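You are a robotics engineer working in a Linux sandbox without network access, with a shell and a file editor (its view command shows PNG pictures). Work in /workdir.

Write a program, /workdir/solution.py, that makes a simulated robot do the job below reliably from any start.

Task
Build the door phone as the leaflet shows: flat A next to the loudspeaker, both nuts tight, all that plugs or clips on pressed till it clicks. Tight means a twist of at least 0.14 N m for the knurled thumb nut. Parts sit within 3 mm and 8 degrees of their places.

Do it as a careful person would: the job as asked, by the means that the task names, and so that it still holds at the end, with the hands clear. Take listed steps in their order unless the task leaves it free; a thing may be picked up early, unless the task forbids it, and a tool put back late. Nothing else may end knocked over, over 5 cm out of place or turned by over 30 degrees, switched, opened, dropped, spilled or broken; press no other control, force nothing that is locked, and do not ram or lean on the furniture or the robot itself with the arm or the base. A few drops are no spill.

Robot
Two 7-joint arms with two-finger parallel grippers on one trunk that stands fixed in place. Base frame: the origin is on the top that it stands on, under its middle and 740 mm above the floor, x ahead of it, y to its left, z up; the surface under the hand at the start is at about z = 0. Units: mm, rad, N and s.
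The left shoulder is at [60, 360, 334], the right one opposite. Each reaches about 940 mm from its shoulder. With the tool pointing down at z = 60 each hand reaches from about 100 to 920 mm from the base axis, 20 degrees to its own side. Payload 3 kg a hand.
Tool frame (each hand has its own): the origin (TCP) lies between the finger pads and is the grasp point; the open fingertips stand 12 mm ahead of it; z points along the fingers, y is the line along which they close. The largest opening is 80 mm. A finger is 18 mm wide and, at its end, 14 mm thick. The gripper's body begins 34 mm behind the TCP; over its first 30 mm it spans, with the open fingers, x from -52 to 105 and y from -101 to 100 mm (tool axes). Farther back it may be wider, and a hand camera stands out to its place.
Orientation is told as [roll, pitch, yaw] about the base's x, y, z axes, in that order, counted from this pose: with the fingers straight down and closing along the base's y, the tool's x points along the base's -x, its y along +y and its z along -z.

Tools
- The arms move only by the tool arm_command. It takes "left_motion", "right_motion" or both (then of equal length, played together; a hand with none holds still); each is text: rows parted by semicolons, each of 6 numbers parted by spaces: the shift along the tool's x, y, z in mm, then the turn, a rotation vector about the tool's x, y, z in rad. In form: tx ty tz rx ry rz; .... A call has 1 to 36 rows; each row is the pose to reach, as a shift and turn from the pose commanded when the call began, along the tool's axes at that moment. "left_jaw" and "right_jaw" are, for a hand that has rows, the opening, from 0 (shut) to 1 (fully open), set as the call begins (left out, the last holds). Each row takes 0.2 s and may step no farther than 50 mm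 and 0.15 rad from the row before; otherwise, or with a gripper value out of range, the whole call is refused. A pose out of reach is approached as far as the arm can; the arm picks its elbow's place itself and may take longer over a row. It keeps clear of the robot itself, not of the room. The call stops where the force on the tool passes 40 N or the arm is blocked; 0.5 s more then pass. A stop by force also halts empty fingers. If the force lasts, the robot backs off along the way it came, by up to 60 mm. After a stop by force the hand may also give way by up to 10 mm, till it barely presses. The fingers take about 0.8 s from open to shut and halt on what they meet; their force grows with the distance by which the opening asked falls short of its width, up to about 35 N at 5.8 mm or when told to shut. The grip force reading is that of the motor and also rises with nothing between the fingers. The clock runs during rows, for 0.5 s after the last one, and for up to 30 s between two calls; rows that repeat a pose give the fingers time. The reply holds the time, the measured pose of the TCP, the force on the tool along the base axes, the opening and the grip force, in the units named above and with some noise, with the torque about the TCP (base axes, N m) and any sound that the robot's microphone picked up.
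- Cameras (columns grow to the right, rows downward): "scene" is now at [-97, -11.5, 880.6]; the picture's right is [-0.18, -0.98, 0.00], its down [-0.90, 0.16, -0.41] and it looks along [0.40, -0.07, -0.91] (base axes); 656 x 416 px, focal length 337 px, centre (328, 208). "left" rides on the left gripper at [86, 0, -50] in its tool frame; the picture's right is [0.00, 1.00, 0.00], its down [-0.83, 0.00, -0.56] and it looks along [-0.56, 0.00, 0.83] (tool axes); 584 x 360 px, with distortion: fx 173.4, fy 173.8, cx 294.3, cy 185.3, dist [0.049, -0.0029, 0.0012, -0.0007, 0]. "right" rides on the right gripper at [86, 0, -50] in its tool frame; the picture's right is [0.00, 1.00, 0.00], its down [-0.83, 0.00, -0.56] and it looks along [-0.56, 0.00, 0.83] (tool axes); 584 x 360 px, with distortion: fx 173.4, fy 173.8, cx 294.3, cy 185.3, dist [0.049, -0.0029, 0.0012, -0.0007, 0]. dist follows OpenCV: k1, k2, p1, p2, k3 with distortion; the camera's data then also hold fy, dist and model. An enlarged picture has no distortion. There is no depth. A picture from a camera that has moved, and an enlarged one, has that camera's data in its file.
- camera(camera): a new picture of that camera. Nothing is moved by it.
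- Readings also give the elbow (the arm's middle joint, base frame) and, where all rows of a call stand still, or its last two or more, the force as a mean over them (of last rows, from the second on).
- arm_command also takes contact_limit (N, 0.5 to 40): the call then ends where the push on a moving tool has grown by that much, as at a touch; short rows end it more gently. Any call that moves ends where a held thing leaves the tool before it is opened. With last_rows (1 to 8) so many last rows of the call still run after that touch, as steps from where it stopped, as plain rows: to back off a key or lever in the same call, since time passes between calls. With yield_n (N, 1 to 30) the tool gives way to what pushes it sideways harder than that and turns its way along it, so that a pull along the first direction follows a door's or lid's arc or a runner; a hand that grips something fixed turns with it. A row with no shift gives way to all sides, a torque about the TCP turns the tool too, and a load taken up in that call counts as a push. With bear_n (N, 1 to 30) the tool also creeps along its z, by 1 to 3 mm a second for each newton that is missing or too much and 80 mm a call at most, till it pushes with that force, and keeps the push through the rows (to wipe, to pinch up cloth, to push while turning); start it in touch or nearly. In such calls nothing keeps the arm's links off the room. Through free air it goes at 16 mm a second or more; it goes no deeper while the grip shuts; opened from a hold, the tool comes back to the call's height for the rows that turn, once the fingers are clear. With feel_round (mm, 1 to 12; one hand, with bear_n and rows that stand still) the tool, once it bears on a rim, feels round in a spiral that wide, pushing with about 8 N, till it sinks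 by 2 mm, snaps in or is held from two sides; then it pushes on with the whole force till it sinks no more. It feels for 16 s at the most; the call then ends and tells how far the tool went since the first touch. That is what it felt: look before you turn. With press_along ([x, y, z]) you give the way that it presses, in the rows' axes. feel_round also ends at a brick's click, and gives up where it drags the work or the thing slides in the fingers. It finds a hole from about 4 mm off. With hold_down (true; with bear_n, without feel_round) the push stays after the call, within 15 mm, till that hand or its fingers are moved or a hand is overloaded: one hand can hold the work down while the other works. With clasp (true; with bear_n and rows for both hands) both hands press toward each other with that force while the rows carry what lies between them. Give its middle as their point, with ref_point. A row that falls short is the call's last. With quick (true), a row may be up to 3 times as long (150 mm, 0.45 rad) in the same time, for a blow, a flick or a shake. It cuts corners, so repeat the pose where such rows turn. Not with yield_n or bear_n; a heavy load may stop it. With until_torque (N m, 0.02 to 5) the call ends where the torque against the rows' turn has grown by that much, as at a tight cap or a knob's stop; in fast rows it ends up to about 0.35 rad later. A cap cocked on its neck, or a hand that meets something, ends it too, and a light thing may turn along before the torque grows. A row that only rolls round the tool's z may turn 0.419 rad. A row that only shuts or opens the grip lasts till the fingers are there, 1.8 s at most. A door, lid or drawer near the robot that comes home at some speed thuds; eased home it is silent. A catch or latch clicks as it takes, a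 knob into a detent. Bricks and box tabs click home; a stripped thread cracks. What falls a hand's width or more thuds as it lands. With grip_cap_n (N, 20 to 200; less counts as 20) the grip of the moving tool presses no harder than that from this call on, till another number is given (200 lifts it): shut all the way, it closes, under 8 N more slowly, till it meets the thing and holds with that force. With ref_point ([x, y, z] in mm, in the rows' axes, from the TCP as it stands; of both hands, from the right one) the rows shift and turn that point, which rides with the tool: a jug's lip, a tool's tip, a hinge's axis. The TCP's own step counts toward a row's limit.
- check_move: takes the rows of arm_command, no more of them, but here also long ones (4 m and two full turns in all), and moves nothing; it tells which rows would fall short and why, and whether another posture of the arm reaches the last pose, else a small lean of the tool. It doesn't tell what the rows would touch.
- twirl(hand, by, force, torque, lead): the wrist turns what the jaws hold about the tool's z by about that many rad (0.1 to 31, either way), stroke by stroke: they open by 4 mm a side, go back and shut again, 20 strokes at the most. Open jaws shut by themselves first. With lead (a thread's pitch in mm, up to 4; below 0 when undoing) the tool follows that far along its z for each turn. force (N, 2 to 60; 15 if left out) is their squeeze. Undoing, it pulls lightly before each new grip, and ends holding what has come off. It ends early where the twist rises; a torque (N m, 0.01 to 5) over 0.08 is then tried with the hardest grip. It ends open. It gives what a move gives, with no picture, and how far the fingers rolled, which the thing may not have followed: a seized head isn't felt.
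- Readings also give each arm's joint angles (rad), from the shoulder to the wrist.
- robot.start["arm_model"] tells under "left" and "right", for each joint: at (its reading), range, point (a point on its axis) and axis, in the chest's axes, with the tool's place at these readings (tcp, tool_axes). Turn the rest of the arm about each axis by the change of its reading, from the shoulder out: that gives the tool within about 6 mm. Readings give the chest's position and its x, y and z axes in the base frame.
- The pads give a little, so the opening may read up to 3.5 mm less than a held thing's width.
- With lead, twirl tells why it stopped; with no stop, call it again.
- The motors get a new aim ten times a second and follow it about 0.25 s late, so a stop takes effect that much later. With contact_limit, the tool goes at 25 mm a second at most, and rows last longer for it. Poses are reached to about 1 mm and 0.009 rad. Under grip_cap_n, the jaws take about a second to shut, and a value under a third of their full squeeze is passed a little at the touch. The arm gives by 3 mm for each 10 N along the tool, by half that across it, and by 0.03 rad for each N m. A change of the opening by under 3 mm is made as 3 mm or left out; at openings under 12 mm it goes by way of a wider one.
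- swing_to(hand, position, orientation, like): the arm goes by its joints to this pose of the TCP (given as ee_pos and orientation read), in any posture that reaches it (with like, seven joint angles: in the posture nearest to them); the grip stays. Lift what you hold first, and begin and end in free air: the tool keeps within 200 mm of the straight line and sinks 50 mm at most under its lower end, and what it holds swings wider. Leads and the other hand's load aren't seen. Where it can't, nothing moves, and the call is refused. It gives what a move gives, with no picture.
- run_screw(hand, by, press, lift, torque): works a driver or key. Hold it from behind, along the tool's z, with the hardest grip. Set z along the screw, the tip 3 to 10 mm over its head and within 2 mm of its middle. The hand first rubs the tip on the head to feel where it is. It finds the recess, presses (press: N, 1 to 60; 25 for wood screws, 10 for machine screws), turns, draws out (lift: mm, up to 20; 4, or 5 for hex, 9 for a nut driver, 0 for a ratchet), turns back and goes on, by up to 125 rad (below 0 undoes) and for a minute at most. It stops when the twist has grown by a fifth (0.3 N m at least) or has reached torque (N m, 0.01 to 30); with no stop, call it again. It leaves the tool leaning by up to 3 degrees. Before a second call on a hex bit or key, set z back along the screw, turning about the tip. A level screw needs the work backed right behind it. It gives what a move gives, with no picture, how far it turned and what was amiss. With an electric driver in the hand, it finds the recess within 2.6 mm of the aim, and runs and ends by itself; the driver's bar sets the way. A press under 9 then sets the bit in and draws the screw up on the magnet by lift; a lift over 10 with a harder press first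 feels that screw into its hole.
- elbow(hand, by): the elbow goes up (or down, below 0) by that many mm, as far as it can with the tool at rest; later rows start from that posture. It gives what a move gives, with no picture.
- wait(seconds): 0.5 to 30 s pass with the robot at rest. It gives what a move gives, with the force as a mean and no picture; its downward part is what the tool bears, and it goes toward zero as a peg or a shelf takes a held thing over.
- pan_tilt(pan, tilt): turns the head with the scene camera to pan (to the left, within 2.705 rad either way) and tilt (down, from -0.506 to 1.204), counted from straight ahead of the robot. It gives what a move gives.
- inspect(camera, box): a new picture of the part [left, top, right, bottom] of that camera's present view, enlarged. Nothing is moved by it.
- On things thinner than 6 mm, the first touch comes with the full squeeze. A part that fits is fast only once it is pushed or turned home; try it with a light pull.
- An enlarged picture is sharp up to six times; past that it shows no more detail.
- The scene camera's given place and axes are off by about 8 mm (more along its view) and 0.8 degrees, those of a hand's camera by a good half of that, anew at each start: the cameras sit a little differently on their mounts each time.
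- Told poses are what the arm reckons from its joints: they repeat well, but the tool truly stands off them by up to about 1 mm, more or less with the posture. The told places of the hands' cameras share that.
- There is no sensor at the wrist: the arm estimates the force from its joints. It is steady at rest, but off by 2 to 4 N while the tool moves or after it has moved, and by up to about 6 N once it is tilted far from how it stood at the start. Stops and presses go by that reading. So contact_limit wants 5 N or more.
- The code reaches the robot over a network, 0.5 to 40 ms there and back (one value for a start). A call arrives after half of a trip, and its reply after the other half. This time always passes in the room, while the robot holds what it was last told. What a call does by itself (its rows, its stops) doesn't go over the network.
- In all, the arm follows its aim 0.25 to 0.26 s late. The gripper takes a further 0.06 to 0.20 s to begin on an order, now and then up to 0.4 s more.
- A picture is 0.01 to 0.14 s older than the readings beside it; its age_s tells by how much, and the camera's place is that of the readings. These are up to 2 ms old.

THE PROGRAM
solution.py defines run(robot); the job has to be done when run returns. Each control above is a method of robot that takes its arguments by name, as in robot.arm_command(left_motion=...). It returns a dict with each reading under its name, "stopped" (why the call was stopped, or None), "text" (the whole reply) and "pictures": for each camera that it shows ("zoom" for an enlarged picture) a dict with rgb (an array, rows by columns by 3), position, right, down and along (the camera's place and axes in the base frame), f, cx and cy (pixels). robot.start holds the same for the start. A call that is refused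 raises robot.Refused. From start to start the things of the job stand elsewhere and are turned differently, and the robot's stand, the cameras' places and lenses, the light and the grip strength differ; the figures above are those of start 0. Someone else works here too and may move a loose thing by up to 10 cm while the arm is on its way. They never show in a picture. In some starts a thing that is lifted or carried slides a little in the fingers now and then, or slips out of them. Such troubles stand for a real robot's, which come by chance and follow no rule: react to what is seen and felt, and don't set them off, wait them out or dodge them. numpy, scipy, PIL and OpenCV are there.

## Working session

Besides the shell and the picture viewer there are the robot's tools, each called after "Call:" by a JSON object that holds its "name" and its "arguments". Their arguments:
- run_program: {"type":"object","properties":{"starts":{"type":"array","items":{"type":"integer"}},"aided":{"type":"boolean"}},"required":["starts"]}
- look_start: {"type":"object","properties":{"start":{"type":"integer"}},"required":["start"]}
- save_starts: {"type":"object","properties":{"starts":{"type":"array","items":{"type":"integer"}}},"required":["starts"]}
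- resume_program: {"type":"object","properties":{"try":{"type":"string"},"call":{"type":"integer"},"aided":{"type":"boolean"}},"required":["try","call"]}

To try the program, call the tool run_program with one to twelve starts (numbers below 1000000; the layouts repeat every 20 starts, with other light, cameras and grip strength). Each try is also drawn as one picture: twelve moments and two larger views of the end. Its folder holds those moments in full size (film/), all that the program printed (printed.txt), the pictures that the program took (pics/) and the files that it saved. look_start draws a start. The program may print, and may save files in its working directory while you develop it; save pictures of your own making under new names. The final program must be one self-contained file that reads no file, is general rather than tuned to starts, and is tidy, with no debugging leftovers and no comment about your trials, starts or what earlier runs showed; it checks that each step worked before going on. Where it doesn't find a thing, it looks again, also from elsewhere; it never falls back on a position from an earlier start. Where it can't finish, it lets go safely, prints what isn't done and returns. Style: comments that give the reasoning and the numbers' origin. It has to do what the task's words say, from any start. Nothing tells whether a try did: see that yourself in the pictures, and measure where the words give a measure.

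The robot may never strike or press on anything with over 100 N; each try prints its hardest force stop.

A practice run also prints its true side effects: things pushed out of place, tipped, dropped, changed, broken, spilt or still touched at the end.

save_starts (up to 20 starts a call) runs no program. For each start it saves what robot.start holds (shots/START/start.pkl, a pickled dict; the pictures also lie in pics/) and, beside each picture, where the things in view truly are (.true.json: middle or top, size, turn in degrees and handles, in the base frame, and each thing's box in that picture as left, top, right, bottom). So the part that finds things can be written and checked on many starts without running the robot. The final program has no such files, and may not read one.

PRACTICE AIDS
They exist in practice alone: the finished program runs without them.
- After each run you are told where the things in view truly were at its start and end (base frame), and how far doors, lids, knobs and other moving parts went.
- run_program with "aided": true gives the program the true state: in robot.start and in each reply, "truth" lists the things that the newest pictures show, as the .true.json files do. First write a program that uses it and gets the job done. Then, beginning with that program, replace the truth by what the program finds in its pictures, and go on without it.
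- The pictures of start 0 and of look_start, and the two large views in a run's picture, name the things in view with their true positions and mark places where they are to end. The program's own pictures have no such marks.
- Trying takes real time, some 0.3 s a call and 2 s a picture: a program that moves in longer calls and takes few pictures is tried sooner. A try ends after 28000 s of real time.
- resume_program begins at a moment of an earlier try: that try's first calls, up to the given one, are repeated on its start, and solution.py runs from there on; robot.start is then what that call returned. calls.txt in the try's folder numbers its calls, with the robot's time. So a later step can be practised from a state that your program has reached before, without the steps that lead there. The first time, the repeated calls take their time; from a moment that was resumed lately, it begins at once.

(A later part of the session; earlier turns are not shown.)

Call:
{"name": "run_program", "arguments": {"starts": [43,44,46,7,49,50,51,52,53,56], "aided": true}}

```text
start 43: the program ran to its end; ended at 1231 s after 618 calls; force stops 0; side effects: none; picture: runs/034_start43/film.png
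truly, at the start (base frame, mm): round loudspeaker middle [362.0, 66.0, 17.0], turned -93.0 degrees; red name plate middle [301.0, -347.0, 22.0], turned -143.0 degrees; yellow name plate middle [251.0, -409.0, 22.0], turned -11.0 degrees; teal name plate middle [329.0, -240.0, 22.0], turned -129.0 degrees; door phone cover middle [425.0, -70.0, 24.0], turned -90.0 degrees; camera module middle [179.0, 161.0, 15.0], turned 9.0 degrees; fob reader middle [192.0, 107.0, 13.0], turned 169.0 degrees; steel bell push middle [367.0, -128.0, 15.0], turned 161.0 degrees; steel bell push middle [353.0, -346.0, 15.0], turned 165.0 degrees; steel bell push middle [316.0, -416.0, 15.0], turned 160.0 degrees; knurled thumb nut middle [435.0, -240.0, 17.0], turned 155.0 degrees; knurled thumb nut middle [392.0, -344.0, 17.0], turned -173.0 degrees; lens bezel middle [360.0, -478.0, 6.0], turned -89.0 degrees; rain hood middle [435.0, 206.0, 35.0], turned 79.0 degrees; door phone leaflet middle [583.0, -70.0, 133.0], turned -90.0 degrees; green job board middle [340.0, -70.0, 9.0], turned -90.0 degrees
truly, at the end (base frame, mm): red name plate middle [299.0, -63.0, 33.0], turned -90.0 degrees; yellow name plate middle [300.0, -95.0, 33.0], turned -90.0 degrees; teal name plate middle [299.0, -127.0, 33.0], turned -90.0 degrees; door phone cover middle [291.0, -71.0, 28.0], turned -90.0 degrees; steel bell push middle [275.0, -127.0, 33.0], turned -60.0 degrees; steel bell push middle [275.0, -63.0, 33.0], turned 15.0 degrees; steel bell push middle [275.0, -95.0, 33.0], turned -165.0 degrees; knurled thumb nut middle [290.0, -193.0, 50.0], turned 97.0 degrees; knurled thumb nut middle [291.0, 51.0, 50.0], turned 31.0 degrees; lens bezel middle [291.0, 19.0, 49.0], turned 0.0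 degrees; rain hood middle [291.0, 38.0, 39.0], turned -90.0 degrees
name plate B: the left hand didn't get to [ 244. -409.  150.]
name plate B: the left hand didn't get to [ 244. -409.  150.]
The door phone is built.

start 44: the program did not end by itself; ended at 77 s after 53 calls; force stops 0; side effects: none; picture: runs/034_start44/film.png
truly, at the start (base frame, mm): round loudspeaker middle [395.0, 110.0, 17.0], turned -96.0 degrees; red name plate middle [336.0, -355.0, 22.0], turned 174.0 degrees; yellow name plate middle [423.0, -475.0, 13.0], turned -79.0 degrees; teal name plate middle [491.0, -241.0, 22.0], turned 68.0 degrees; door phone cover middle [475.0, -70.0, 24.0], turned -90.0 degrees; camera module middle [340.0, 217.0, 24.0], turned -18.0 degrees; fob reader middle [257.0, 51.0, 19.0], turned -89.0 degrees; steel bell push middle [404.0, -245.0, 15.0], turned 123.0 degrees; steel bell push middle [314.0, -424.0, 15.0], turned 40.0 degrees; steel bell push middle [433.0, -419.0, 15.0], turned -166.0 degrees; knurled thumb nut middle [414.0, -185.0, 17.0], turned -149.0 degrees; knurled thumb nut middle [418.0, -314.0, 17.0], turned -115.0 degrees; lens bezel middle [292.0, -474.0, 6.0], turned -146.0 degrees; rain hood middle [439.0, 208.0, 35.0], turned -144.0 degrees; door phone leaflet middle [633.0, -57.0, 133.0], turned -90.0 degrees; green job board middle [390.0, -70.0, 9.0], turned -90.0 degrees
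truly, at the end (base frame, mm): round loudspeaker middle [395.0, 110.0, 17.0], turned -96.0 degrees; red name plate middle [336.0, -355.0, 22.0], turned 174.0 degrees; yellow name plate middle [423.0, -475.0, 13.0], turned -79.0 degrees; teal name plate middle [491.0, -241.0, 22.0], turned 68.0 degrees; door phone cover middle [475.0, -70.0, 24.0], turned -90.0 degrees; camera module middle [340.0, 217.0, 24.0], turned -18.0 degrees; fob reader middle [257.0, 51.0, 19.0], turned -89.0 degrees; steel bell push middle [404.0, -245.0, 15.0], turned 123.0 degrees; steel bell push middle [314.0, -424.0, 15.0], turned 40.0 degrees; steel bell push middle [433.0, -419.0, 15.0], turned -166.0 degrees; knurled thumb nut middle [414.0, -185.0, 17.0], turned -149.0 degrees; knurled thumb nut middle [418.0, -314.0, 17.0], turned -115.0 degrees; lens bezel middle [292.0, -474.0, 6.0], turned -146.0 degrees; rain hood middle [439.0, 208.0, 35.0], turned -144.0 degrees; door phone leaflet middle [633.0, -57.0, 133.0], turned -90.0 degrees; green job board middle [390.0, -70.0, 9.0], turned -90.0 degrees

start 46: the program ran to its end; ended at 909 s after 593 calls; force stops 0; side effects: none; picture: runs/034_start46/film.png
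truly, at the start (base frame, mm): round loudspeaker middle [312.0, 256.0, 17.0], turned -173.0 degrees; red name plate middle [408.0, -333.0, 13.0], turned 90.0 degrees; yellow name plate middle [423.0, -298.0, 13.0], turned 160.0 degrees; teal name plate middle [412.0, -44.0, 22.0], turned -94.0 degrees; door phone cover middle [475.0, 80.0, 24.0], turned -90.0 degrees; camera module middle [239.0, 341.0, 17.0], turned -82.0 degrees; fob reader middle [212.0, 181.0, 10.0], turned -153.0 degrees; steel bell push middle [402.0, 142.0, 16.0], turned 133.0 degrees; knurled thumb nut middle [464.0, -100.0, 17.0], turned 145.0 degrees; knurled thumb nut middle [449.0, -173.0, 17.0], turned -147.0 degrees; lens bezel middle [333.0, -241.0, 15.0], turned -13.0 degrees; rain hood middle [438.0, 386.0, 35.0], turned -157.0 degrees; door phone leaflet middle [633.0, 80.0, 133.0], turned -90.0 degrees; green job board middle [390.0, 80.0, 9.0], turned -90.0 degrees; door phone chassis middle [340.0, 80.0, 30.0], turned -90.0 degrees
truly, at the end (base frame, mm): round loudspeaker middle [341.0, 129.0, 27.0], turned 173.0 degrees; red name plate middle [350.0, 88.0, 33.0], turned -89.0 degrees; yellow name plate middle [349.0, 56.0, 33.0], turned -90.0 degrees; teal name plate middle [349.0, 25.0, 33.0], turned -90.0 degrees; door phone cover middle [475.0, 80.0, 24.0], turned -90.0 degrees; camera module middle [340.0, 170.0, 35.0], turned -90.0 degrees; fob reader middle [340.0, -12.0, 30.0], turned -90.0 degrees; steel bell push middle [325.0, 24.0, 33.0], turned -14.0 degrees; steel bell push middle [277.0, -334.0, 7.0], turned 43.0 degrees; steel bell push middle [325.0, 56.0, 33.0], turned 16.0 degrees; knurled thumb nut middle [464.0, -100.0, 17.0], turned 145.0 degrees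; knurled thumb nut middle [449.0, -173.0, 17.0], turned -147.0 degrees; lens bezel middle [333.0, -241.0, 15.0], turned -13.0 degrees; rain hood middle [438.0, 386.0, 35.0], turned -157.0 degrees
camera module: the right arm finds no way to [258. 344. 125.]
bell push: the bell push isn't where it was
bell push: the bell push can't be shoved either
bell push: the bell push isn't where it was
bell push: the bell push isn't where it was
bell push: the bell push isn't where it was
bell push: the bell push isn't where it was
bell push: the bell push isn't where it was
bell push: the bell push isn't where it was
bell push: the bell push isn't where it was
bell push: the bell push isn't where it was
bell push: the bell push isn't where it was
bell push: the bell push isn't where it was
bell push: the bell push isn't where it was
Stopped: gave up on the bell push.
Not built in: bell push, cover, thumb nut, thumb nut, lens bezel, rain hood.

start 7: the program ran to its end; ended at 1299 s after 697 calls; force stops 0; side effects: none; picture: runs/034_start7/film.png
truly, at the start (base frame, mm): round loudspeaker middle [320.0, 270.0, 17.0], turned -90.0 degrees; red name plate middle [374.0, -309.0, 7.0], turned 55.0 degrees; yellow name plate middle [331.0, -301.0, 13.0], turned -82.0 degrees; teal name plate middle [305.0, -110.0, 23.0], turned -90.0 degrees; door phone cover middle [475.0, 80.0, 24.0], turned -90.0 degrees; camera module middle [212.0, 284.0, 15.0], turned -128.0 degrees; fob reader middle [216.0, 111.0, 10.0], turned 49.0 degrees; steel bell push middle [478.0, -85.0, 15.0], turned 103.0 degrees; steel bell push middle [319.0, -194.0, 15.0], turned -35.0 degrees; steel bell push middle [439.0, -180.0, 15.0], turned -145.0 degrees; knurled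 thumb nut middle [440.0, -93.0, 17.0], turned 28.0 degrees; knurled thumb nut middle [405.0, -160.0, 17.0], turned -166.0 degrees; lens bezel middle [438.0, -323.0, 6.0], turned 121.0 degrees; rain hood middle [468.0, 312.0, 35.0], turned -23.0 degrees; door phone leaflet middle [633.0, 80.0, 133.0], turned -90.0 degrees; green job board middle [390.0, 80.0, 9.0], turned -90.0 degrees
truly, at the end (base frame, mm): red name plate middle [349.0, 89.0, 33.0], turned -90.0 degrees; yellow name plate middle [349.0, 57.0, 33.0], turned -90.0 degrees; teal name plate middle [349.0, 26.0, 33.0], turned -90.0 degrees; door phone cover middle [340.0, 82.0, 28.0], turned -90.0 degrees; steel bell push middle [325.0, 25.0, 33.0], turned 167.0 degrees; steel bell push middle [325.0, 57.0, 33.0], turned 75.0 degrees; steel bell push middle [325.0, 89.0, 33.0], turned 166.0 degrees; knurled thumb nut middle [341.0, 203.0, 50.0], turned 20.0 degrees; knurled thumb nut middle [340.0, -41.0, 50.0], turned -99.0 degrees; lens bezel middle [341.0, 172.0, 49.0], turned -37.0 degrees; rain hood middle [341.0, 190.0, 39.0], turned -90.0 degrees
thumb nut: the thumb nut slipped out of the fingers
lens bezel: the lens bezel isn't where it was
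The door phone is built.

start 49: the program ran to its end; ended at 1564 s after 957 calls; force stops 0; side effects: none; picture: runs/034_start49/film.png
truly, at the start (base frame, mm): round loudspeaker middle [301.0, 261.0, 17.0], turned -128.0 degrees; red name plate middle [278.0, -255.0, 22.0], turned 69.0 degrees; yellow name plate middle [423.0, -231.0, 22.0], turned -30.0 degrees; teal name plate middle [305.0, -110.0, 23.0], turned -90.0 degrees; door phone cover middle [475.0, 80.0, 24.0], turned -90.0 degrees; camera module middle [320.0, 330.0, 25.0], turned -90.0 degrees; fob reader middle [223.0, 274.0, 10.0], turned 127.0 degrees; steel bell push middle [408.0, 31.0, 16.0], turned -86.0 degrees; steel bell push middle [395.0, -147.0, 16.0], turned 177.0 degrees; steel bell push middle [393.0, -195.0, 16.0], turned 175.0 degrees; knurled thumb nut middle [402.0, -96.0, 17.0], turned 87.0 degrees; knurled thumb nut middle [348.0, -178.0, 17.0], turned 41.0 degrees; lens bezel middle [260.0, -331.0, 6.0], turned 85.0 degrees; rain hood middle [407.0, 367.0, 35.0], turned 45.0 degrees; door phone leaflet middle [633.0, 80.0, 133.0], turned -90.0 degrees; green job board middle [390.0, 80.0, 9.0], turned -90.0 degrees
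truly, at the end (base frame, mm): red name plate middle [350.0, 89.0, 33.0], turned -90.0 degrees; yellow name plate middle [349.0, 57.0, 33.0], turned -90.0 degrees; teal name plate middle [350.0, 25.0, 33.0], turned -90.0 degrees; door phone cover middle [340.0, 81.0, 28.0], turned -90.0 degrees; camera module middle [340.0, 171.0, 35.0], turned -90.0 degrees; steel bell push middle [325.0, 89.0, 33.0], turned 165.0 degrees; steel bell push middle [325.0, 25.0, 33.0], turned 136.0 degrees; steel bell push middle [325.0, 57.0, 33.0], turned 165.0 degrees; knurled thumb nut middle [402.0, -96.0, 17.0], turned 87.0 degrees; knurled thumb nut middle [440.0, 110.0, 17.0], turned -128.0 degrees; lens bezel middle [260.0, -331.0, 6.0], turned 85.0 degrees; rain hood middle [407.0, 367.0, 35.0], turned 45.0 degrees
Stopped: gave up on the thumb nut.
Not built in: thumb nut, thumb nut, lens bezel, rain hood.

start 50: the program ran to its end; ended at 736 s after 535 calls; force stops 0; side effects: none; picture: runs/034_start50/film.png
truly, at the start (base frame, mm): round loudspeaker middle [383.0, 211.0, 17.0], turned -48.0 degrees; red name plate middle [355.0, -286.0, 22.0], turned 78.0 degrees; yellow name plate middle [278.0, -318.0, 22.0], turned -123.0 degrees; teal name plate middle [311.0, -136.0, 22.0], turned -175.0 degrees; door phone cover middle [475.0, 30.0, 24.0], turned -90.0 degrees; camera module middle [241.0, 101.0, 17.0], turned 10.0 degrees; fob reader middle [212.0, 203.0, 10.0], turned 0.0 degrees; steel bell push middle [396.0, 14.0, 15.0], turned -117.0 degrees; steel bell push middle [405.0, -380.0, 7.0], turned -72.0 degrees; knurled thumb nut middle [457.0, -147.0, 17.0], turned -10.0 degrees; knurled thumb nut middle [435.0, -230.0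, 17.0], turned -90.0 degrees; lens bezel middle [422.0, -293.0, 15.0], turned 11.0 degrees; rain hood middle [487.0, 348.0, 35.0], turned 42.0 degrees; door phone leaflet middle [633.0, 30.0, 133.0], turned -90.0 degrees; green job board middle [390.0, 30.0, 9.0], turned -90.0 degrees; door phone chassis middle [340.0, 30.0, 30.0], turned -90.0 degrees
truly, at the end (base frame, mm): round loudspeaker middle [341.0, 79.0, 27.0], turned -17.0 degrees; red name plate middle [350.0, 38.0, 33.0], turned -90.0 degrees; yellow name plate middle [349.0, 6.0, 33.0], turned -90.0 degrees; teal name plate middle [350.0, -26.0, 33.0], turned -90.0 degrees; door phone cover middle [475.0, 30.0, 24.0], turned -90.0 degrees; camera module middle [340.0, 120.0, 35.0], turned -90.0 degrees; fob reader middle [341.0, -62.0, 30.0], turned -90.0 degrees; steel bell push middle [325.0, 6.0, 33.0], turned 30.0 degrees; steel bell push middle [325.0, -26.0, 33.0], turned -30.0 degrees; steel bell push middle [405.0, -380.0, 7.0], turned -72.0 degrees; knurled thumb nut middle [457.0, -147.0, 17.0], turned -10.0 degrees; knurled thumb nut middle [435.0, -230.0, 17.0], turned -90.0 degrees; lens bezel middle [422.0, -293.0, 15.0], turned 11.0 degrees; rain hood middle [487.0, 348.0, 35.0], turned 42.0 degrees
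camera module: the camera module isn't where it was
bell push: the bell push isn't where it was
bell push: the bell push isn't where it was
bell push: the bell push isn't where it was
bell push: the bell push isn't where it was
bell push: the bell push isn't where it was
bell push: the bell push isn't where it was
bell push: the bell push isn't where it was
bell push: the bell push isn't where it was
bell push: the bell push isn't where it was
bell push: the bell push isn't where it was
bell push: the bell push isn't where it was
bell push: the bell push isn't where it was
bell push: the bell push isn't where it was
Stopped: gave up on the bell push.
Not built in: bell push, cover, thumb nut, thumb nut, lens bezel, rain hood.

start 51: the program did not end by itself; ended at 77 s after 54 calls; force stops 0; side effects: none; picture: runs/034_start51/film.png
truly, at the start (base frame, mm): round loudspeaker middle [361.0, 276.0, 17.0], turned -60.0 degrees; red name plate middle [385.0, -265.0, 22.0], turned -117.0 degrees; yellow name plate middle [361.0, -319.0, 13.0], turned 79.0 degrees; teal name plate middle [352.0, -138.0, 22.0], turned -91.0 degrees; door phone cover middle [475.0, 80.0, 24.0], turned -90.0 degrees; camera module middle [357.0, 335.0, 24.0], turned 25.0 degrees; fob reader middle [241.0, 234.0, 11.0], turned 14.0 degrees; steel bell push middle [406.0, 41.0, 16.0], turned 174.0 degrees; steel bell push middle [339.0, -222.0, 16.0], turned 124.0 degrees; steel bell push middle [437.0, -223.0, 16.0], turned 155.0 degrees; knurled thumb nut middle [430.0, -84.0, 17.0], turned -12.0 degrees; knurled thumb nut middle [425.0, -176.0, 17.0], turned 26.0 degrees; lens bezel middle [258.0, -302.0, 6.0], turned 4.0 degrees; rain hood middle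 [456.0, 332.0, 35.0], turned -27.0 degrees; door phone leaflet middle [638.0, 62.0, 133.0], turned -89.0 degrees; green job board middle [390.0, 80.0, 9.0], turned -90.0 degrees
truly, at the end (base frame, mm): round loudspeaker middle [361.0, 276.0, 17.0], turned -60.0 degrees; red name plate middle [385.0, -265.0, 22.0], turned -117.0 degrees; yellow name plate middle [361.0, -319.0, 13.0], turned 79.0 degrees; teal name plate middle [352.0, -138.0, 22.0], turned -91.0 degrees; door phone cover middle [475.0, 80.0, 24.0], turned -90.0 degrees; camera module middle [357.0, 335.0, 24.0], turned 25.0 degrees; fob reader middle [241.0, 234.0, 11.0], turned 14.0 degrees; steel bell push middle [406.0, 41.0, 16.0], turned 174.0 degrees; steel bell push middle [339.0, -222.0, 16.0], turned 124.0 degrees; steel bell push middle [437.0, -223.0, 16.0], turned 155.0 degrees; knurled thumb nut middle [430.0, -84.0, 17.0], turned -12.0 degrees; knurled thumb nut middle [425.0, -176.0, 17.0], turned 26.0 degrees; lens bezel middle [258.0, -302.0, 6.0], turned 4.0 degrees; rain hood middle [456.0, 332.0, 35.0], turned -27.0 degrees; door phone leaflet middle [638.0, 62.0, 133.0], turned -89.0 degrees; green job board middle [390.0, 80.0, 9.0], turned -90.0 degrees

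start 52: the program did not end by itself; ended at 76 s after 56 calls; force stops 0; side effects: none; picture: runs/034_start52/film.png
truly, at the start (base frame, mm): round loudspeaker middle [375.0, 261.0, 17.0], turned -153.0 degrees; red name plate middle [406.0, -329.0, 13.0], turned -125.0 degrees; yellow name plate middle [398.0, -187.0, 22.0], turned 139.0 degrees; teal name plate middle [305.0, -110.0, 23.0], turned -90.0 degrees; door phone cover middle [475.0, 80.0, 24.0], turned -90.0 degrees; camera module middle [242.0, 201.0, 19.0], turned 52.0 degrees; fob reader middle [212.0, 296.0, 10.0], turned 180.0 degrees; steel bell push middle [415.0, 22.0, 15.0], turned 56.0 degrees; steel bell push middle [435.0, -234.0, 15.0], turned -145.0 degrees; steel bell push middle [284.0, -60.0, 15.0], turned 124.0 degrees; knurled thumb nut middle [402.0, -116.0, 17.0], turned -8.0 degrees; knurled thumb nut middle [435.0, -180.0, 17.0], turned -90.0 degrees; lens bezel middle [428.0, -286.0, 12.0], turned -21.0 degrees; rain hood middle [465.0, 327.0, 35.0], turned -93.0 degrees; door phone leaflet middle [638.0, 61.0, 133.0], turned -90.0 degrees; orange t-shirt middle [461.0, 569.0, 46.0], its own corners (two of the hem, then the upper outer ends) [[505.0, 668.0, 2.0], [485.0, 635.0, 1.0], [421.0, 665.0, 30.0], [436.0, 666.0, 4.0]], the middle of its top edge [439.0, 510.0, 78.0], 12% lying open
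truly, at the end (base frame, mm): round loudspeaker middle [375.0, 261.0, 17.0], turned -153.0 degrees; red name plate middle [406.0, -329.0, 13.0], turned -125.0 degrees; yellow name plate middle [398.0, -187.0, 22.0], turned 139.0 degrees; teal name plate middle [305.0, -110.0, 23.0], turned -90.0 degrees; door phone cover middle [475.0, 80.0, 24.0], turned -90.0 degrees; camera module middle [242.0, 201.0, 19.0], turned 52.0 degrees; fob reader middle [212.0, 296.0, 10.0], turned 180.0 degrees; steel bell push middle [415.0, 22.0, 15.0], turned 56.0 degrees; steel bell push middle [435.0, -234.0, 15.0], turned -145.0 degrees; steel bell push middle [284.0, -60.0, 15.0], turned 124.0 degrees; knurled thumb nut middle [402.0, -116.0, 17.0], turned -8.0 degrees; knurled thumb nut middle [435.0, -180.0, 17.0], turned -90.0 degrees; lens bezel middle [428.0, -286.0, 12.0], turned -21.0 degrees; rain hood middle [465.0, 327.0, 35.0], turned -93.0 degrees; door phone leaflet middle [638.0, 61.0, 133.0], turned -90.0 degrees; green job board middle [390.0, 80.0, 9.0], turned -90.0 degrees

start 53: the program did not end by itself; ended at 76 s after 55 calls; force stops 0; side effects: none; picture: runs/034_start53/film.png
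truly, at the start (base frame, mm): round loudspeaker middle [281.0, 231.0, 17.0], turned -95.0 degrees; red name plate middle [293.0, -355.0, 7.0], turned 10.0 degrees; yellow name plate middle [319.0, -194.0, 22.0], turned -47.0 degrees; teal name plate middle [440.0, -152.0, 22.0], turned -159.0 degrees; door phone cover middle [420.0, 64.0, 24.0], turned -92.0 degrees; camera module middle [194.0, 256.0, 19.0], turned -143.0 degrees; fob reader middle [270.0, 345.0, 20.0], turned -90.0 degrees; steel bell push middle [399.0, -133.0, 15.0], turned 66.0 degrees; steel bell push middle [351.0, -252.0, 16.0], turned 166.0 degrees; knurled thumb nut middle [357.0, -130.0, 17.0], turned -13.0 degrees; knurled thumb nut middle [386.0, -221.0, 17.0], turned -168.0 degrees; lens bezel middle [360.0, -385.0, 6.0], turned -106.0 degrees; rain hood middle [357.0, 350.0, 35.0], turned 151.0 degrees; door phone leaflet middle [583.0, 30.0, 133.0], turned -90.0 degrees; green job board middle [340.0, 30.0, 9.0], turned -90.0 degrees; door phone chassis middle [290.0, 30.0, 30.0], turned -90.0 degrees
truly, at the end (base frame, mm): round loudspeaker middle [281.0, 231.0, 17.0], turned -95.0 degrees; red name plate middle [293.0, -355.0, 7.0], turned 10.0 degrees; yellow name plate middle [319.0, -194.0, 22.0], turned -47.0 degrees; teal name plate middle [440.0, -152.0, 22.0], turned -159.0 degrees; door phone cover middle [420.0, 64.0, 24.0], turned -92.0 degrees; camera module middle [194.0, 256.0, 19.0], turned -143.0 degrees; fob reader middle [270.0, 345.0, 20.0], turned -90.0 degrees; steel bell push middle [399.0, -133.0, 15.0], turned 66.0 degrees; steel bell push middle [284.0, -298.0, 15.0], turned 103.0 degrees; steel bell push middle [351.0, -252.0, 16.0], turned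 166.0 degrees; knurled thumb nut middle [357.0, -130.0, 17.0], turned -13.0 degrees; knurled thumb nut middle [386.0, -221.0, 17.0], turned -168.0 degrees; lens bezel middle [360.0, -385.0, 6.0], turned -106.0 degrees; rain hood middle [357.0, 350.0, 35.0], turned 151.0 degrees; door phone leaflet middle [583.0, 30.0, 133.0], turned -90.0 degrees; green job board middle [340.0, 30.0, 9.0], turned -90.0 degrees

start 56: the program did not end by itself; ended at 80 s after 55 calls; force stops 0; side effects: none; picture: runs/034_start56/film.png
truly, at the start (base frame, mm): round loudspeaker middle [299.0, 61.0, 17.0], turned -171.0 degrees; red name plate middle [292.0, -364.0, 22.0], turned -92.0 degrees; yellow name plate middle [250.0, -498.0, 7.0], turned 31.0 degrees; teal name plate middle [408.0, -338.0, 22.0], turned -151.0 degrees; door phone cover middle [375.0, -120.0, 24.0], turned -90.0 degrees; camera module middle [159.0, -100.0, 24.0], turned -129.0 degrees; fob reader middle [255.0, 211.0, 19.0], turned -156.0 degrees; steel bell push middle [306.0, -292.0, 15.0], turned -168.0 degrees; steel bell push middle [195.0, -539.0, 7.0], turned -13.0 degrees; steel bell push middle [257.0, -443.0, 15.0], turned -129.0 degrees; knurled thumb nut middle [335.0, -320.0, 17.0], turned -90.0 degrees; knurled thumb nut middle [335.0, -380.0, 17.0], turned -90.0 degrees; lens bezel middle [340.0, -515.0, 6.0], turned -138.0 degrees; rain hood middle [285.0, 136.0, 35.0], turned -94.0 degrees; door phone leaflet middle [533.0, -120.0, 133.0], turned -90.0 degrees; green job board middle [290.0, -120.0, 9.0], turned -90.0 degrees
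truly, at the end (base frame, mm): round loudspeaker middle [299.0, 61.0, 17.0], turned -171.0 degrees; red name plate middle [292.0, -364.0, 22.0], turned -92.0 degrees; yellow name plate middle [250.0, -498.0, 7.0], turned 31.0 degrees; teal name plate middle [408.0, -338.0, 22.0], turned -151.0 degrees; door phone cover middle [375.0, -120.0, 24.0], turned -90.0 degrees; camera module middle [159.0, -100.0, 24.0], turned -129.0 degrees; fob reader middle [255.0, 211.0, 19.0], turned -156.0 degrees; steel bell push middle [306.0, -292.0, 15.0], turned -168.0 degrees; steel bell push middle [195.0, -539.0, 7.0], turned -13.0 degrees; steel bell push middle [257.0, -443.0, 15.0], turned -129.0 degrees; knurled thumb nut middle [335.0, -320.0, 17.0], turned -90.0 degrees; knurled thumb nut middle [335.0, -380.0, 17.0], turned -90.0 degrees; lens bezel middle [340.0, -515.0, 6.0], turned -138.0 degrees; rain hood middle [285.0, 136.0, 35.0], turned -94.0 degrees; door phone leaflet middle [533.0, -120.0, 133.0], turned -90.0 degrees; green job board middle [290.0, -120.0, 9.0], turned -90.0 degrees
```

```bash
cd /workdir; free -m; cat /sys/fs/cgroup/memory.max /sys/fs/cgroup/memory.events /sys/fs/cgroup/memory.peak 2>/dev/null; ls -la runs/034_start44; tail -3 runs/034_start44/calls.txt | cut -c1-200; cat runs/034_start44/printed.txt | tail; dmesg 2>/dev/null | tail -5
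```

```text
               total        used        free      shared  buff/cache   available
Mem:            3984         284        3758          13         132        3700
Swap:              0           0           0
total 1788
drwxr-xr-x  4 agent agent    4096 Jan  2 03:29 .
drwxr-xr-x 69 agent agent    4096 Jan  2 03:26 ..
-rw-r--r--  1 agent agent    1004 Jan  1  1970 calls.txt
drwxr-xr-x  2 agent agent    4096 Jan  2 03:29 film
-rw-r--r--  1 agent agent 1679101 Jan  1  1970 film.png
-rw-r--r--  1 agent agent       0 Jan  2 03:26 log.txt
drwxr-xr-x  2 agent agent    4096 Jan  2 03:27 pics
-rw-r--r--  1 agent agent       0 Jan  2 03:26 printed.txt
-rw-r--r--  1 agent agent  130528 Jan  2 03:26 solution.py
51 74.6 s inspect
52 74.7 s inspect
53 77.0 s inspect
```

```bash
cd /workdir && python3 dev/tr.py 034_start43 034_start46 034_start7 034_start49 034_start50 | awk '!s[$0]++' | cut -c1-150 | head -120
```

```text
##### 034_start43
187 275 > arm_c l [254.1 -396.9 158.5] F [0.9 -0.4 -0.9] left hand out of reach, approached as far as the arm can: row 3 (row 3: the arm would meet t 
188 275 > arm_c l [254.4 -396.8 158.6] F [0.8 0.1 -0.6] left hand out of reach, approached as far as the arm can: row 1 (row 1: the arm would meet th 
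name plate B: the left hand didn't get to [244. -409. 150]
191 279 > arm_c l [254.4 -396.8 158.6] F [0.9 0 -0.7] left hand out of reach, approached as far as the arm can: row 1 (row 1: the arm would meet the  
192 279 > arm_c l [254.4 -396.8 158.6] F [0.8 0 -0.7] left hand out of reach, approached as far as the arm can: row 1 (row 1: the arm would meet the  
The door phone is built.
618 1231 end (2099s) {ain hood}
refused swings 7 {'take': 18, 'seat_part': 14, 'set_down': 2, 'hand_over': 3}
##### 034_start46
54 76 survey: missing [] low [('bell push', 0.49), ('bell push', 0.43)] {}
camera module: the right arm finds no way to [258. 344. 125.]
57 111 look r True True 0.62 [238.7 340.7 17.] moved 5.0 err[-0.3 -0.3 0] tilt 24/25 yaw -81/-82 {a module}
267 375 look r True False 0.43 [525.4 173.1 15.5] moved 0.0 err[124.4 31.1 -0.5] tilt 89/90 {ell push}
bell push: the bell push isn't where it was
419 591 == hunt (991s) {ell push}
437 602 survey: missing ['bell push'] low [] {ell push}
455 634 look r True True 0.52 [329.1 79.9 36.2] moved 5.1 err[4.1 23.9 3.2] tilt 24/0 {ell push}
455 634 == make_room bell push (1058s) {ell push}
bell push: the bell push can't be shoved either
455 634 == hunt (1058s) {ell push}
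462 657 look l True False 0.43 [267. 61.9 15.5] moved 0.0 err[-58. 5.9 -17.5] tilt 89/0 {ell push}
462 657 == hunt (1084s) {ell push}
468 672 look l True False 0.44 [266.4 57.1 15.5] moved 0.0 err[-58.6 1.1 -17.5] tilt 89/0 {ell push}
468 672 == hunt (1103s) {ell push}
476 694 look r True False 0.44 [266.2 135.4 15.5] moved 0.0 err[-58.8 111.4 -17.5] tilt 90/0 {ell push}
476 694 == hunt (1127s) {ell push}
495 711 survey: missing ['bell push'] low [] {ell push}
514 741 look r True False 0.62 [324.6 82.5 37.8] moved 0.0 err[-0.4 26.5 4.8] tilt 153/0 {ell push}
514 741 == hunt (1189s) {ell push}
521 758 look r True False 0.43 [267.6 110.7 15.5] moved 0.0 err[-57.4 86.7 -17.5] tilt 89/0 {ell push}
521 758 == hunt (1210s) {ell push}
540 775 survey: missing ['bell push'] low [] {ell push}
558 808 look r True False 0.62 [324. 80.2 37.6] moved 0.0 err[-1. 24.2 4.6] tilt 15/0 {ell push}
558 808 == hunt (1279s) {ell push}
565 827 look l True False 0.42 [267.1 53.5 15.5] moved 0.0 err[-57.9 -2.5 -17.5] tilt 90/0 {ell push}
565 827 == hunt (1304s) {ell push}
572 846 look l True False 0.44 [265.7 60.8 15.5] moved 0.0 err[-59.3 4.8 -17.5] tilt 89/0 {ell push}
572 846 == hunt (1328s) {ell push}
578 862 look l True False 0.44 [266.4 57. 15.5] moved 0.0 err[-58.6 1. -17.5] tilt 90/0 {ell push}
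578 862 == hunt (1351s) {ell push}
584 880 look l True False 0.45 [266.7 62.1 15.5] moved 0.0 err[-58.3 6.1 -17.5] tilt 89/0 {ell push}
584 880 == hunt (1376s) {ell push}
591 903 look r True False 0.44 [266.4 134.8 15.5] moved 0.0 err[-58.6 110.8 -17.5] tilt 89/0 {ell push}
Stopped: gave up on the bell push.
Not built in: bell push, cover, thumb nut, thumb nut, lens bezel, rain hood.
593 909 end (1410s) {ell push}
refused swings 0 {'take': 26, 'set_down': 4, 'seat_part': 8, 'hand_over': 2, 'hunt': 12, 'make_room': 1}
##### 034_start7
144 217 look r True True 0.79 [215.3 111.1 9.6] moved 4.6 err[-0.7 0.1 -0.4] tilt 0/0 yaw 48/49 {b reader}
thumb nut: the thumb nut slipped out of the fingers
541 760 > arm_c r [405. -159.2 42.9] F [0.6 1.3 0] the held thing left the tool; the commanded pose is now the measured one {humb nut}
578 972 == hunt (1662s) {humb nut}
625 1204 look r False True 0.75 [434.2 -322.5 7.] moved 3.6 err[3.2 0.5 1.] tilt 0/0 {ns bezel}
628 1208 look r False False 0.75 [434.2 -322.5 7.] moved 0.0 err[93.2 11.5 1.] tilt 0/0 {ns bezel}
lens bezel: the lens bezel isn't where it was
628 1208 == hunt (2128s) {ns bezel}
697 1299 end (2246s) {ain hood}
refused swings 1 {'take': 20, 'set_down': 4, 'seat_part': 14, 'hand_over': 4, 'hunt': 2}
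##### 034_start49
53 72 survey: missing ['camera module', 'rain hood'] low [] {}
53 72 == hunt (308s) {}
69 112 survey: missing ['camera module', 'rain hood'] low [] {}
279 436 look l False True 0.57 [306. -107.4 22.2] moved 0.6 err[1. 2.6 -0.8] tilt 24/0 yaw -89/-90 { plate C}
285 444 hold 0.75 change [7.09 0.37 0.87 -0.01 -0.49 0] err[1.3 0.9 -1.7] tilt 3/0 yaw -90/-90 { plate C}
Stopped: gave up on the thumb nut.
Not built in: thumb nut, thumb nut, lens bezel, rain hood.
957 1564 end (2348s) {humb nut}
refused swings 1 {'hunt': 1, 'take': 36, 'seat_part': 10, 'set_down': 26, 'hand_over': 3}
##### 034_start50
56 75 survey: missing [] low [('bell push', 0.48), ('bell push', 0.43)] {}
60 110 look r True True 0.62 [241.8 99.5 16.3] moved 9.3 err[0.8 -1.5 -0.7] tilt 45/45 yaw 10/10 {a module}
63 113 look r False False 0.62 [241.8 99.5 16.3] moved 0.0 err[75.8 -16.5 1.3] tilt 45/0 yaw 10/-42 {a module}
camera module: the camera module isn't where it was
63 113 == hunt (352s) {a module}
176 250 hold 0.86 change [1.34 0.58 0.02 0 -0.13 0] err[-1.1 -0.4 -0.4] tilt 6/5 yaw 78/79 { plate A}
263 363 look r True False 0.43 [525.5 119.5 15.5] moved 0.0 err[129.5 105.5 0.5] tilt 90/90 {ell push}
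363 491 == hunt (838s) {ell push}
381 502 survey: missing [] low [('bell push', 0.42)] {ell push}
384 514 look r True False 0.42 [529.6 116.6 6.5] moved 0.0 err[204.6 110.6 -26.5] tilt 89/0 {ell push}
384 514 == hunt (868s) {ell push}
403 526 survey: missing [] low [('bell push', 0.43)] {ell push}
407 539 look r True False 0.43 [529.4 117.4 6.5] moved 0.0 err[204.4 111.4 -26.5] tilt 89/0 {ell push}
407 539 == hunt (901s) {ell push}
426 553 survey: missing [] low [('bell push', 0.42)] {ell push}
429 566 look r True False 0.42 [529.5 114.1 6.5] moved 0.0 err[204.5 108.1 -26.5] tilt 89/0 {ell push}
429 566 == hunt (937s) {ell push}
448 580 survey: missing [] low [('bell push', 0.43)] {ell push}
452 594 look r True False 0.43 [529.7 118.9 6.5] moved 0.0 err[204.7 112.9 -26.5] tilt 89/0 {ell push}
452 594 == hunt (972s) {ell push}
471 607 survey: missing ['bell push'] low [] {ell push}
489 643 look r True False 0.53 [324.8 30 37.7] moved 0.0 err[-0.2 24. 4.7] tilt 13/0 {ell push}
489 643 == hunt (1035s) {ell push}
494 659 look r True False 0.45 [268.5 38.6 15.5] moved 0.0 err[-56.5 32.6 -17.5] tilt 90/0 {ell push}
494 659 == hunt (1055s) {ell push}
500 671 look r True False 0.47 [266.2 37.9 15.5] moved 0.0 err[-58.8 31.9 -17.5] tilt 89/0 {ell push}
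500 671 == hunt (1073s) {ell push}
507 684 look r True False 0.47 [266.4 38.1 15.5] moved 0.0 err[-58.6 32.1 -17.5] tilt 89/0 {ell push}
507 684 == hunt (1090s) {ell push}
513 695 look r True False 0.47 [266.3 37.9 15.5] moved 0.0 err[-58.7 31.9 -17.5] tilt 90/0 {ell push}
513 695 == hunt (1107s) {ell push}
519 707 look r True False 0.47 [266.6 38.3 15.5] moved 0.0 err[-58.4 32.3 -17.5] tilt 90/0 {ell push}
519 707 == hunt (1122s) {ell push}
526 719 look r True False 0.46 [266.5 38.2 15.5] moved 0.0 err[-58.5 32.2 -17.5] tilt 90/0 {ell push}
526 719 == hunt (1138s) {ell push}
533 732 look r True False 0.47 [266.5 38.4 15.5] moved 0.0 err[-58.5 32.4 -17.5] tilt 89/0 {ell push}
535 736 end (1155s) {ell push}
refused swings 5 {'take': 22, 'hunt': 13, 'seat_part': 8, 'hand_over': 2}
```

```bash
cd /workdir && cat src/b_fit.py | sed -n 1,344p
```

```text
# ---------------------------------------------------------------------------
# Pictures, and fitting a shape's edges to them
# ---------------------------------------------------------------------------


# Each paint's RGB at a middling exposure, and how dim or bright it gets in shade or glare.
PAINTS = {"dark": ((48, 50, 54), 0, 85), "grey": ((86, 84, 86), 55, 140), "steel": ((150, 150, 154), 55, 255),
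          "white": ((205, 205, 208), 110, 255), "cream": ((165, 158, 138), 80, 240), "glass": ((46, 57, 92), 30, 130),
          "red": ((181, 68, 64), 35, 210), "yellow": ((206, 170, 50), 45, 210), "teal": ((61, 155, 167), 40, 200),
          "blue": ((72, 94, 160), 35, 180), "green": ((67, 96, 85), 25, 140)}
UNKNOWN = "unknown"  # the paint of holes and mirroring faces, which show whatever is there
PAINT_NUMBER = {name: number for number, name in enumerate(PAINTS)}
EDGE_WAYS = 8
MARGIN = 100  # blank pixels round the maps, for stencils that reach beyond the picture


def chroma(rgb):
    """Colour ratios that stay the same in light and shade."""
    levels = np.log(np.asarray(rgb, np.float32) + 15)
    return levels[..., 0] - levels[..., 1], levels[..., 2] - levels[..., 1]


def likeness(rgb, paint):
    """From 0 to 1: how well each pixel passes for that paint."""
    typical, dimmest, brightest = PAINTS[paint]
    (a, b), (want_a, want_b) = chroma(rgb), chroma(typical)
    size = np.hypot(want_a, want_b)
    # Glare and deep shade wash a colour out, to about half of its strength.
    strength = np.clip((a * want_a + b * want_b) / max(size ** 2, 1e-4), 0.55, 1.35)
    miss = ((a - strength * want_a) ** 2 + (b - strength * want_b) ** 2) / (0.1 + 0.08 * size) ** 2
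    level = rgb.mean(-1)
    return np.exp(-0.5 * (miss + ((level - np.clip(level, dimmest, brightest)) / 12) ** 2))


def faint(one, other):
    """Is an edge between these paints ("" for the surroundings) likely to be faint?"""
    return (one == other) | (np.isin(one, ("", UNKNOWN)) & np.isin(other, ("", UNKNOWN)))


def edge_maps(rgb):
    """From 0 to 1, for each of eight directions: is there a step across it near this pixel?"""
    levels = cv2.GaussianBlur(np.log(rgb + 30), (0, 0), 0.8)
    dx, dy = (cv2.Sobel(levels, -1, *order, scale=1 / 8) for order in ((1, 0), (0, 1)))
    xx, xy, yy = (dx * dx).sum(2), (dx * dy).sum(2), (dy * dy).sum(2)
    # Grain and soft shadows stay under 0.03 a pixel; a part's outline has 0.12 and more.
    strength = np.clip((np.sqrt(xx + yy) - 0.03) / 0.1, 0, 1)
    maps = []
    for angle in np.arange(EDGE_WAYS) * 2 * np.pi / EDGE_WAYS:
        aligned = ((xx - yy) * np.cos(angle) + 2 * xy * np.sin(angle)) / (xx + yy + 1e-9)
        maps.append(cv2.blur((strength * np.maximum(aligned, 0) ** 2).astype(np.float32), (3, 3)))
    return maps


class View:
    """A picture with its camera's frame (x right, y down, z along the view)."""

    def __init__(self, picture, frame):
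        self.rgb = np.ascontiguousarray(picture["rgb"]).astype(np.float32)
        self.frame = frame
        self.focal = np.array([picture["f"], picture.get("fy", picture["f"])])
        # The told centre counts from the picture's edge, arrays from the first pixel's middle.
        self.centre = np.array([picture["cx"], picture["cy"]]) - 0.5
        self.bend = picture.get("dist", (0, 0))[:2]
        self.size = np.array(self.rgb.shape[1::-1])
        self.screens = []  # (shape, frame) of things that may stand in the way
        self.forget_cues()
        self.explain([])

    @property
    def eye(self):
        return self.frame[:3, 3]

    def project(self, points):
        local = (points - self.eye) @ self.frame[:3, :3]
        flat = local[..., :2] / np.maximum(local[..., 2:], 1.0)
        spread = np.minimum((flat ** 2).sum(-1, keepdims=True), 8.0)
        return self.centre + self.focal * flat * (1 + spread * (self.bend[0] + spread * self.bend[1]))

    def inside(self, pixels, margin=0):
        return ((pixels >= margin) & (pixels <= self.size - 1 - margin)).all(-1)

    def scale(self, point):
        """Pixels a millimetre at that point."""
        return self.focal[0] / max((point - self.eye) @ self.frame[:3, 2], 1.0)

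    def sample(self, pixels):
        pixels = pixels.astype(np.float32)
        return cv2.remap(self.rgb, pixels[..., 0], pixels[..., 1], cv2.INTER_LINEAR,
                         borderMode=cv2.BORDER_REPLICATE)

    def cues(self, point, cell):
        """Maps of edges and paints, with pixels of about cell mm at that point; and their scale."""
        shrink = 1 / max(1, round(self.scale(point) * cell))
        if shrink not in self.all_cues:
            rgb = cv2.resize(self.rgb, None, fx=shrink, fy=shrink, interpolation=cv2.INTER_AREA)
            smooth = cv2.GaussianBlur(rgb, (0, 0), 0.7)
            self.all_cues[shrink] = np.float32(edge_maps(rgb) + [likeness(smooth, paint) for paint in PAINTS])
        if shrink not in self.open_cues:
            maps = self.all_cues[shrink]
            maps = maps * cv2.resize(self.unexplained, maps.shape[:0:-1], interpolation=cv2.INTER_AREA)
            self.open_cues[shrink] = np.pad(maps, ((0, 0), (MARGIN, MARGIN), (MARGIN, MARGIN)))
        return self.open_cues[shrink], shrink

    def forget_cues(self):
        self.all_cues, self.open_cues = {}, {}

    def explain(self, things):
        """Blank out these (shape, frame) and no others, so that a search doesn't take them for something else."""
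        covered = np.zeros(self.rgb.shape[:2], np.uint8)
        for shape, frame in things:
            triangles = place(frame, shape.triangles)
            ahead = ((triangles - self.eye) @ self.frame[:3, 2] > 10).all(1)
            for corners in np.round(self.project(triangles[ahead])).astype(np.int32):
                cv2.fillConvexPoly(covered, corners, 1)
        self.unexplained = 1 - np.float32(cv2.dilate(covered, np.ones((5, 5))))
        self.open_cues = {}

    def clear(self, points):
        """Which of these points no screen hides."""
        shown = np.ones(len(points), bool)
        for shape, frame in self.screens:
            back = inverse(frame)
            shown &= ~shape.hides(place(back, self.eye), place(back, points))
        return shown


def mosaic(views, centre, reach, scale=1.7):
    """Pictures from one standpoint, joined into one that looks straight down on centre +- reach (x, y)."""
    eye, size = views[0].eye, np.round(2 * scale * np.array(reach)).astype(int)
    corner = centre[:2] + np.array(reach) * [-1, 1]
    column, row = np.meshgrid(*(np.arange(count) + 0.5 for count in size))
    ground = np.stack([corner[0] + column / scale, corner[1] - row / scale, 0 * row], -1)
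    total, weights = 0, 0
    for view in views:
        pixels = view.project(ground)
        # Each picture fades out toward its border, so that no seam shows; sharper ones count more.
        room = np.minimum(pixels, view.size - 1 - pixels).min(-1, keepdims=True)
        weight = np.exp(np.clip(room, -150, 25) / 4) * view.focal[0] ** 6
        total, weights = total + weight * view.sample(pixels), weights + weight
    cx, cy = scale * (eye[:2] - corner) * [1, -1]
    joined = View({"rgb": total / weights, "f": scale * eye[2], "cx": cx, "cy": cy}, pose(eye, np.diag([1.0, -1, -1])))
    joined.screens = views[0].screens
    return joined


class EdgeMatch:
    """For each visible edge point of a shape, the steps in the picture across that edge."""

    CHOICES = 3

    def __init__(self, shape, frame, view, reach):
        self.view = view
        eye = place(inverse(frame), view.eye)
        index = shape.visible_edges(eye, view.inside(view.project(place(frame, shape.points)), 3))
        self.index = index = index[view.clear(place(frame, shape.points[index]))]
        if not len(index):
            return
        self.points = shape.apparent(index, eye)
        world = place(frame, self.points)
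        self.scale = view.scale(world.mean(0))
        self.pixels = view.project(world)
        along = view.project(place(frame, self.points + shape.tangents[index])) - self.pixels
        self.weights = shape.weights[index] * np.minimum(np.linalg.norm(along, axis=1) / self.scale, 1)
        along = unit(along)
        self.across = along[:, ::-1] * [1, -1]

        # Between two paints the step has a known direction; within one paint it is only shading.
        aside = unit(np.cross(shape.tangents[index], self.points - eye)) * 0.25
        sides = [shape.colours_seen(eye, shape.points[index] + way * aside) for way in (-1, 1)]
        paints = [np.array([PAINTS[colour][0] if colour not in ("", "steel", UNKNOWN) else (np.nan,) * 3
                            for colour in side]) for side in sides]
        expected = unit(np.nan_to_num((paints[1] - paints[0]) / (paints[1] + paints[0] + 60)))
        self.weights = self.weights * np.where(faint(*sides), 0.3, 1)

        span = int(reach * self.scale) + 3
        offsets = np.arange(-span, span + 1)
        line = self.pixels[:, None] + offsets[:, None] * self.across[:, None]
        # Averaging along the edge takes out the grain.
        gap = np.clip(self.scale / 4, 0.7, 2.0)
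        profile = sum(view.sample(line + k * gap * along[:, None]) for k in (-2, -1, 0, 1, 2)) / 5
        change = profile[:, 2:] - profile[:, :-2]
        slope = np.linalg.norm(change, axis=2)
        slope *= np.einsum("nkc,nc->nk", change, expected) >= 0
        before, here, after = slope[:, :-2], slope[:, 1:-1], slope[:, 2:]
        # Steps count against the local brightness, as dark parts have faint edges.
        peaks = ((here >= before) & (here > after)) * here / (profile[:, 2:-2].mean(2) + 30)
        best = np.argsort(-peaks, axis=1)[:, :self.CHOICES]
        before, here, after, peaks = (np.take_along_axis(x, best, 1) for x in (before, here, after, peaks))
        fine = 0.5 * (before - after) / np.minimum(before - 2 * here + after, -1e-9)
        self.offsets = offsets[2:-2][best] + np.clip(fine, -0.5, 0.5)
        # Grain gives steps up to about 0.05; from 0.25 on an edge is beyond doubt.
        self.strengths = np.clip((peaks - 0.05) / 0.2, 0, 1)

    def moved(self, world):
        """How far, in mm across the edge, the points have moved in the picture."""
        return ((self.view.project(world) - self.pixels) * self.across).sum(-1) / self.scale

    def misses(self, world, tolerance):
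        """Distance in mm from each point to its likeliest step, and the trust in that."""
        tolerance = max(tolerance, 0.7 / self.scale)
        miss = self.offsets / self.scale - self.moved(world)[:, None]
        trust = self.strengths / (1 + (miss / tolerance) ** 2) ** 2
        rows, best = np.arange(len(miss)), trust.argmax(1)
        return miss[rows, best], trust[rows, best] * self.weights


@dataclass
class Fit:
    """A fitted frame, the share of the visible edges that was found, their length, and what they tell."""

    frame: np.ndarray
    found: float
    length: float
    information: np.ndarray


def fit_edges(shape, frame, views, slack, reaches=(2.5, 1.2, 0.7)):
    """Move the frame till the shape's edges lie on the pictures' edges.

    slack is a 6 x 6 information matrix that holds the frame near its first value.
    """
    first = frame
    probes = np.diag([0.05] * 3 + [0.002] * 3)
    for reach in reaches:
        matches = [EdgeMatch(shape, frame, view, reach) for view in views]
        matches = [match for match in matches if len(match.index) > 5]
        if not matches:
            return Fit(first, 0.0, 0.0, np.zeros((6, 6)))
        slopes = [np.stack([m.moved(place(nudged(frame, probe), m.points)) / probe.sum()
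                            for probe in probes], 1) for m in matches]
        for tolerance in reach * np.array([0.8, 0.6, 0.45, 0.35]):
            gained, pull = np.zeros((6, 6)), slack @ step_between(frame, first)
            for match, slope in zip(matches, slopes):
                miss, trust = match.misses(place(frame, match.points), tolerance)
                # Neighbouring points err alike, so each counts as good to 0.3 mm or 2 px only.
                weighted = slope.T * trust / max(0.3, 2 / match.scale) ** 2
                gained += weighted @ slope
                pull += weighted @ miss
            frame = nudged(frame, np.linalg.solve(gained + slack, pull))
    found = sum(m.misses(place(frame, m.points), max(0.6, 1.6 / m.scale))[1].sum() for m in matches)
    weight = sum(m.weights.sum() for m in matches)
    return Fit(frame, found / weight, weight * shape.spacing / len(matches), gained)


def leeway(frame, axes, shifts, turns):
    """Information matrix for expected errors (mm, rad) along the given axes."""
    local = np.kron(np.eye(2), frame[:3, :3].T @ axes)
    return local @ np.diag(1 / np.r_[shifts, turns] ** 2) @ local.T


# ---------------------------------------------------------------------------
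# Searching a picture for a shape
# ---------------------------------------------------------------------------


def spread_directions(count):
    height = 1 - (2 * np.arange(count) + 1) / count
    angle = np.arange(count) * np.pi * (3 - np.sqrt(5))
    return np.c_[np.sqrt(1 - height ** 2) * np.cos(angle), np.sqrt(1 - height ** 2) * np.sin(angle), height]


SIGHT_LINES = spread_directions(400)  # 10 degrees apart
EDGE_MARKS, FACE_MARKS, RIM_MARKS = 64, 48, 24


def picked(weights, count):
    """So many indices, spread evenly over the weights."""
    total = np.cumsum(weights)
    return np.searchsorted(total, (np.arange(count) + 0.5) / count * total[-1])


@functools.lru_cache(maxsize=None)
def stencil(shape, sight_line):
    """What to expect of a shape from that side.

    Returns marks on its edges, on its faces and just outside its outline; the
    edges' tangents; and the paint that a face has and its surroundings lack.
    """
    toward = SIGHT_LINES[sight_line]
    eye = shape.middle + toward * max(300, 3 * shape.radius)
    index = shape.visible_edges(eye)
    points, tangents = shape.points[index], shape.tangents[index]
    aside = np.cross(tangents, unit(eye - points))
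    length, aside = shape.weights[index] * np.linalg.norm(aside, axis=1), unit(aside)
    left, right = (shape.colours_seen(eye, points + way * 0.25 * aside) for way in (-1, 1))
    edges = picked(length * np.where(faint(left, right), 0.2, 1), EDGE_MARKS)
    rim = picked(length * (left != right) * np.where((left == "") | (right == ""), 1, 0.01), RIM_MARKS)
    outside = points[rim] + aside[rim] * np.where(left[rim] == "", -2.5, 2.5)[:, None]

    axes = frame_along(toward, EY)
    flat = (shape.corners - shape.middle) @ axes
    grid = np.stack(np.meshgrid(*np.linspace(flat.min(0), flat.max(0), 36).T[:2], 0), -1).reshape(-1, 3)
    rays = shape.middle + grid @ axes.T - eye
    share, face = shape.hits(eye, eye + rays)
    hit = np.isfinite(share) & (shape.colours[face] != UNKNOWN)
    surface, paints = eye + rays[hit] * share[hit, None], shape.colours[face[hit]]
    # A small patch of its own paint tells more than its area would suggest.
    _, group, area = np.unique(paints, return_inverse=True, return_counts=True)
    order = np.argsort(group, kind="stable")
    faces = order[picked(area[group[order]] ** -0.5, FACE_MARKS)]
    paints = np.r_[paints[faces], np.where(left == "", right, left)[rim]]
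    return (np.vstack([shape.apparent(index[edges], eye), surface[faces], outside]), tangents[edges],
            np.array([PAINT_NUMBER.get(paint, PAINT_NUMBER["steel"]) for paint in paints]))


def stencil_scores(shape, view, frames, shifts, cell):
    """How well the picture bears out each frame (rows) after each shift (columns), up to 1."""
    axes, origins = frames[:, :3, :3], frames[:, None, :3, 3]
    middle = (axes @ shape.middle).mean(0) + origins.mean((0, 1))
    lines = ((view.eye - middle) @ axes @ SIGHT_LINES.T).argmax(1)
    marks, tangents, paints = (np.array(x) for x in zip(*(stencil(shape, line) for line in lines)))
    marks = marks @ np.swapaxes(axes, 1, 2) + origins
    pixels = view.project(marks)
    along = view.project(marks[:, :EDGE_MARKS] + tangents @ np.swapaxes(axes, 1, 2)) - pixels[:, :EDGE_MARKS]
    ways = np.round(np.arctan2(-along[..., 0], along[..., 1]) / np.pi * EDGE_WAYS).astype(int) % EDGE_WAYS

    maps, shrink = view.cues(middle, cell)
    _, height, width = maps.shape
    cells = np.round((pixels + 0.5) * shrink - 0.5).astype(int) + MARGIN
    cells = np.clip(cells, MARGIN // 2, np.array([width, height]) - 1 - MARGIN // 2)
    steps = np.round((view.project(middle + shifts) - view.project(middle)) * shrink).astype(int)
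    steps = np.clip(steps, -MARGIN // 2, MARGIN // 2) @ [1, width]
    places = np.c_[ways, EDGE_WAYS + paints] * height * width + cells @ [1, width]
    weights = np.repeat([0.5 / EDGE_MARKS, 0.5 / FACE_MARKS, -0.25 / RIM_MARKS], [EDGE_MARKS, FACE_MARKS, RIM_MARKS])
    scores = np.zeros((len(frames), len(shifts)), np.float32)
    for column, weight in zip(places.T, np.float32(weights)):
        scores += weight * maps.ravel().take(column[:, None] + steps)
    return scores


def grid_shifts(reach, step, axes=np.eye(3)):
    """A square of shifts in the plane of the first two axes."""
    ticks = np.arange(-(reach // step), reach // step + 1) * step
    return np.array(list(itertools.product(ticks, ticks, [0]))) @ axes.T


def best_placings(shape, view, frames, shifts, count, cell=0.65):
    """The likeliest few of these frames, each with its best shift, as (score, frame)."""
    frames = np.array(frames)
    scores = stencil_scores(shape, view, frames, shifts, cell)
    order = np.argsort(-scores.max(1))[:count]
    return [(scores[k].max(), shifted(frames[k], shifts[scores[k].argmax()])) for k in order]
```

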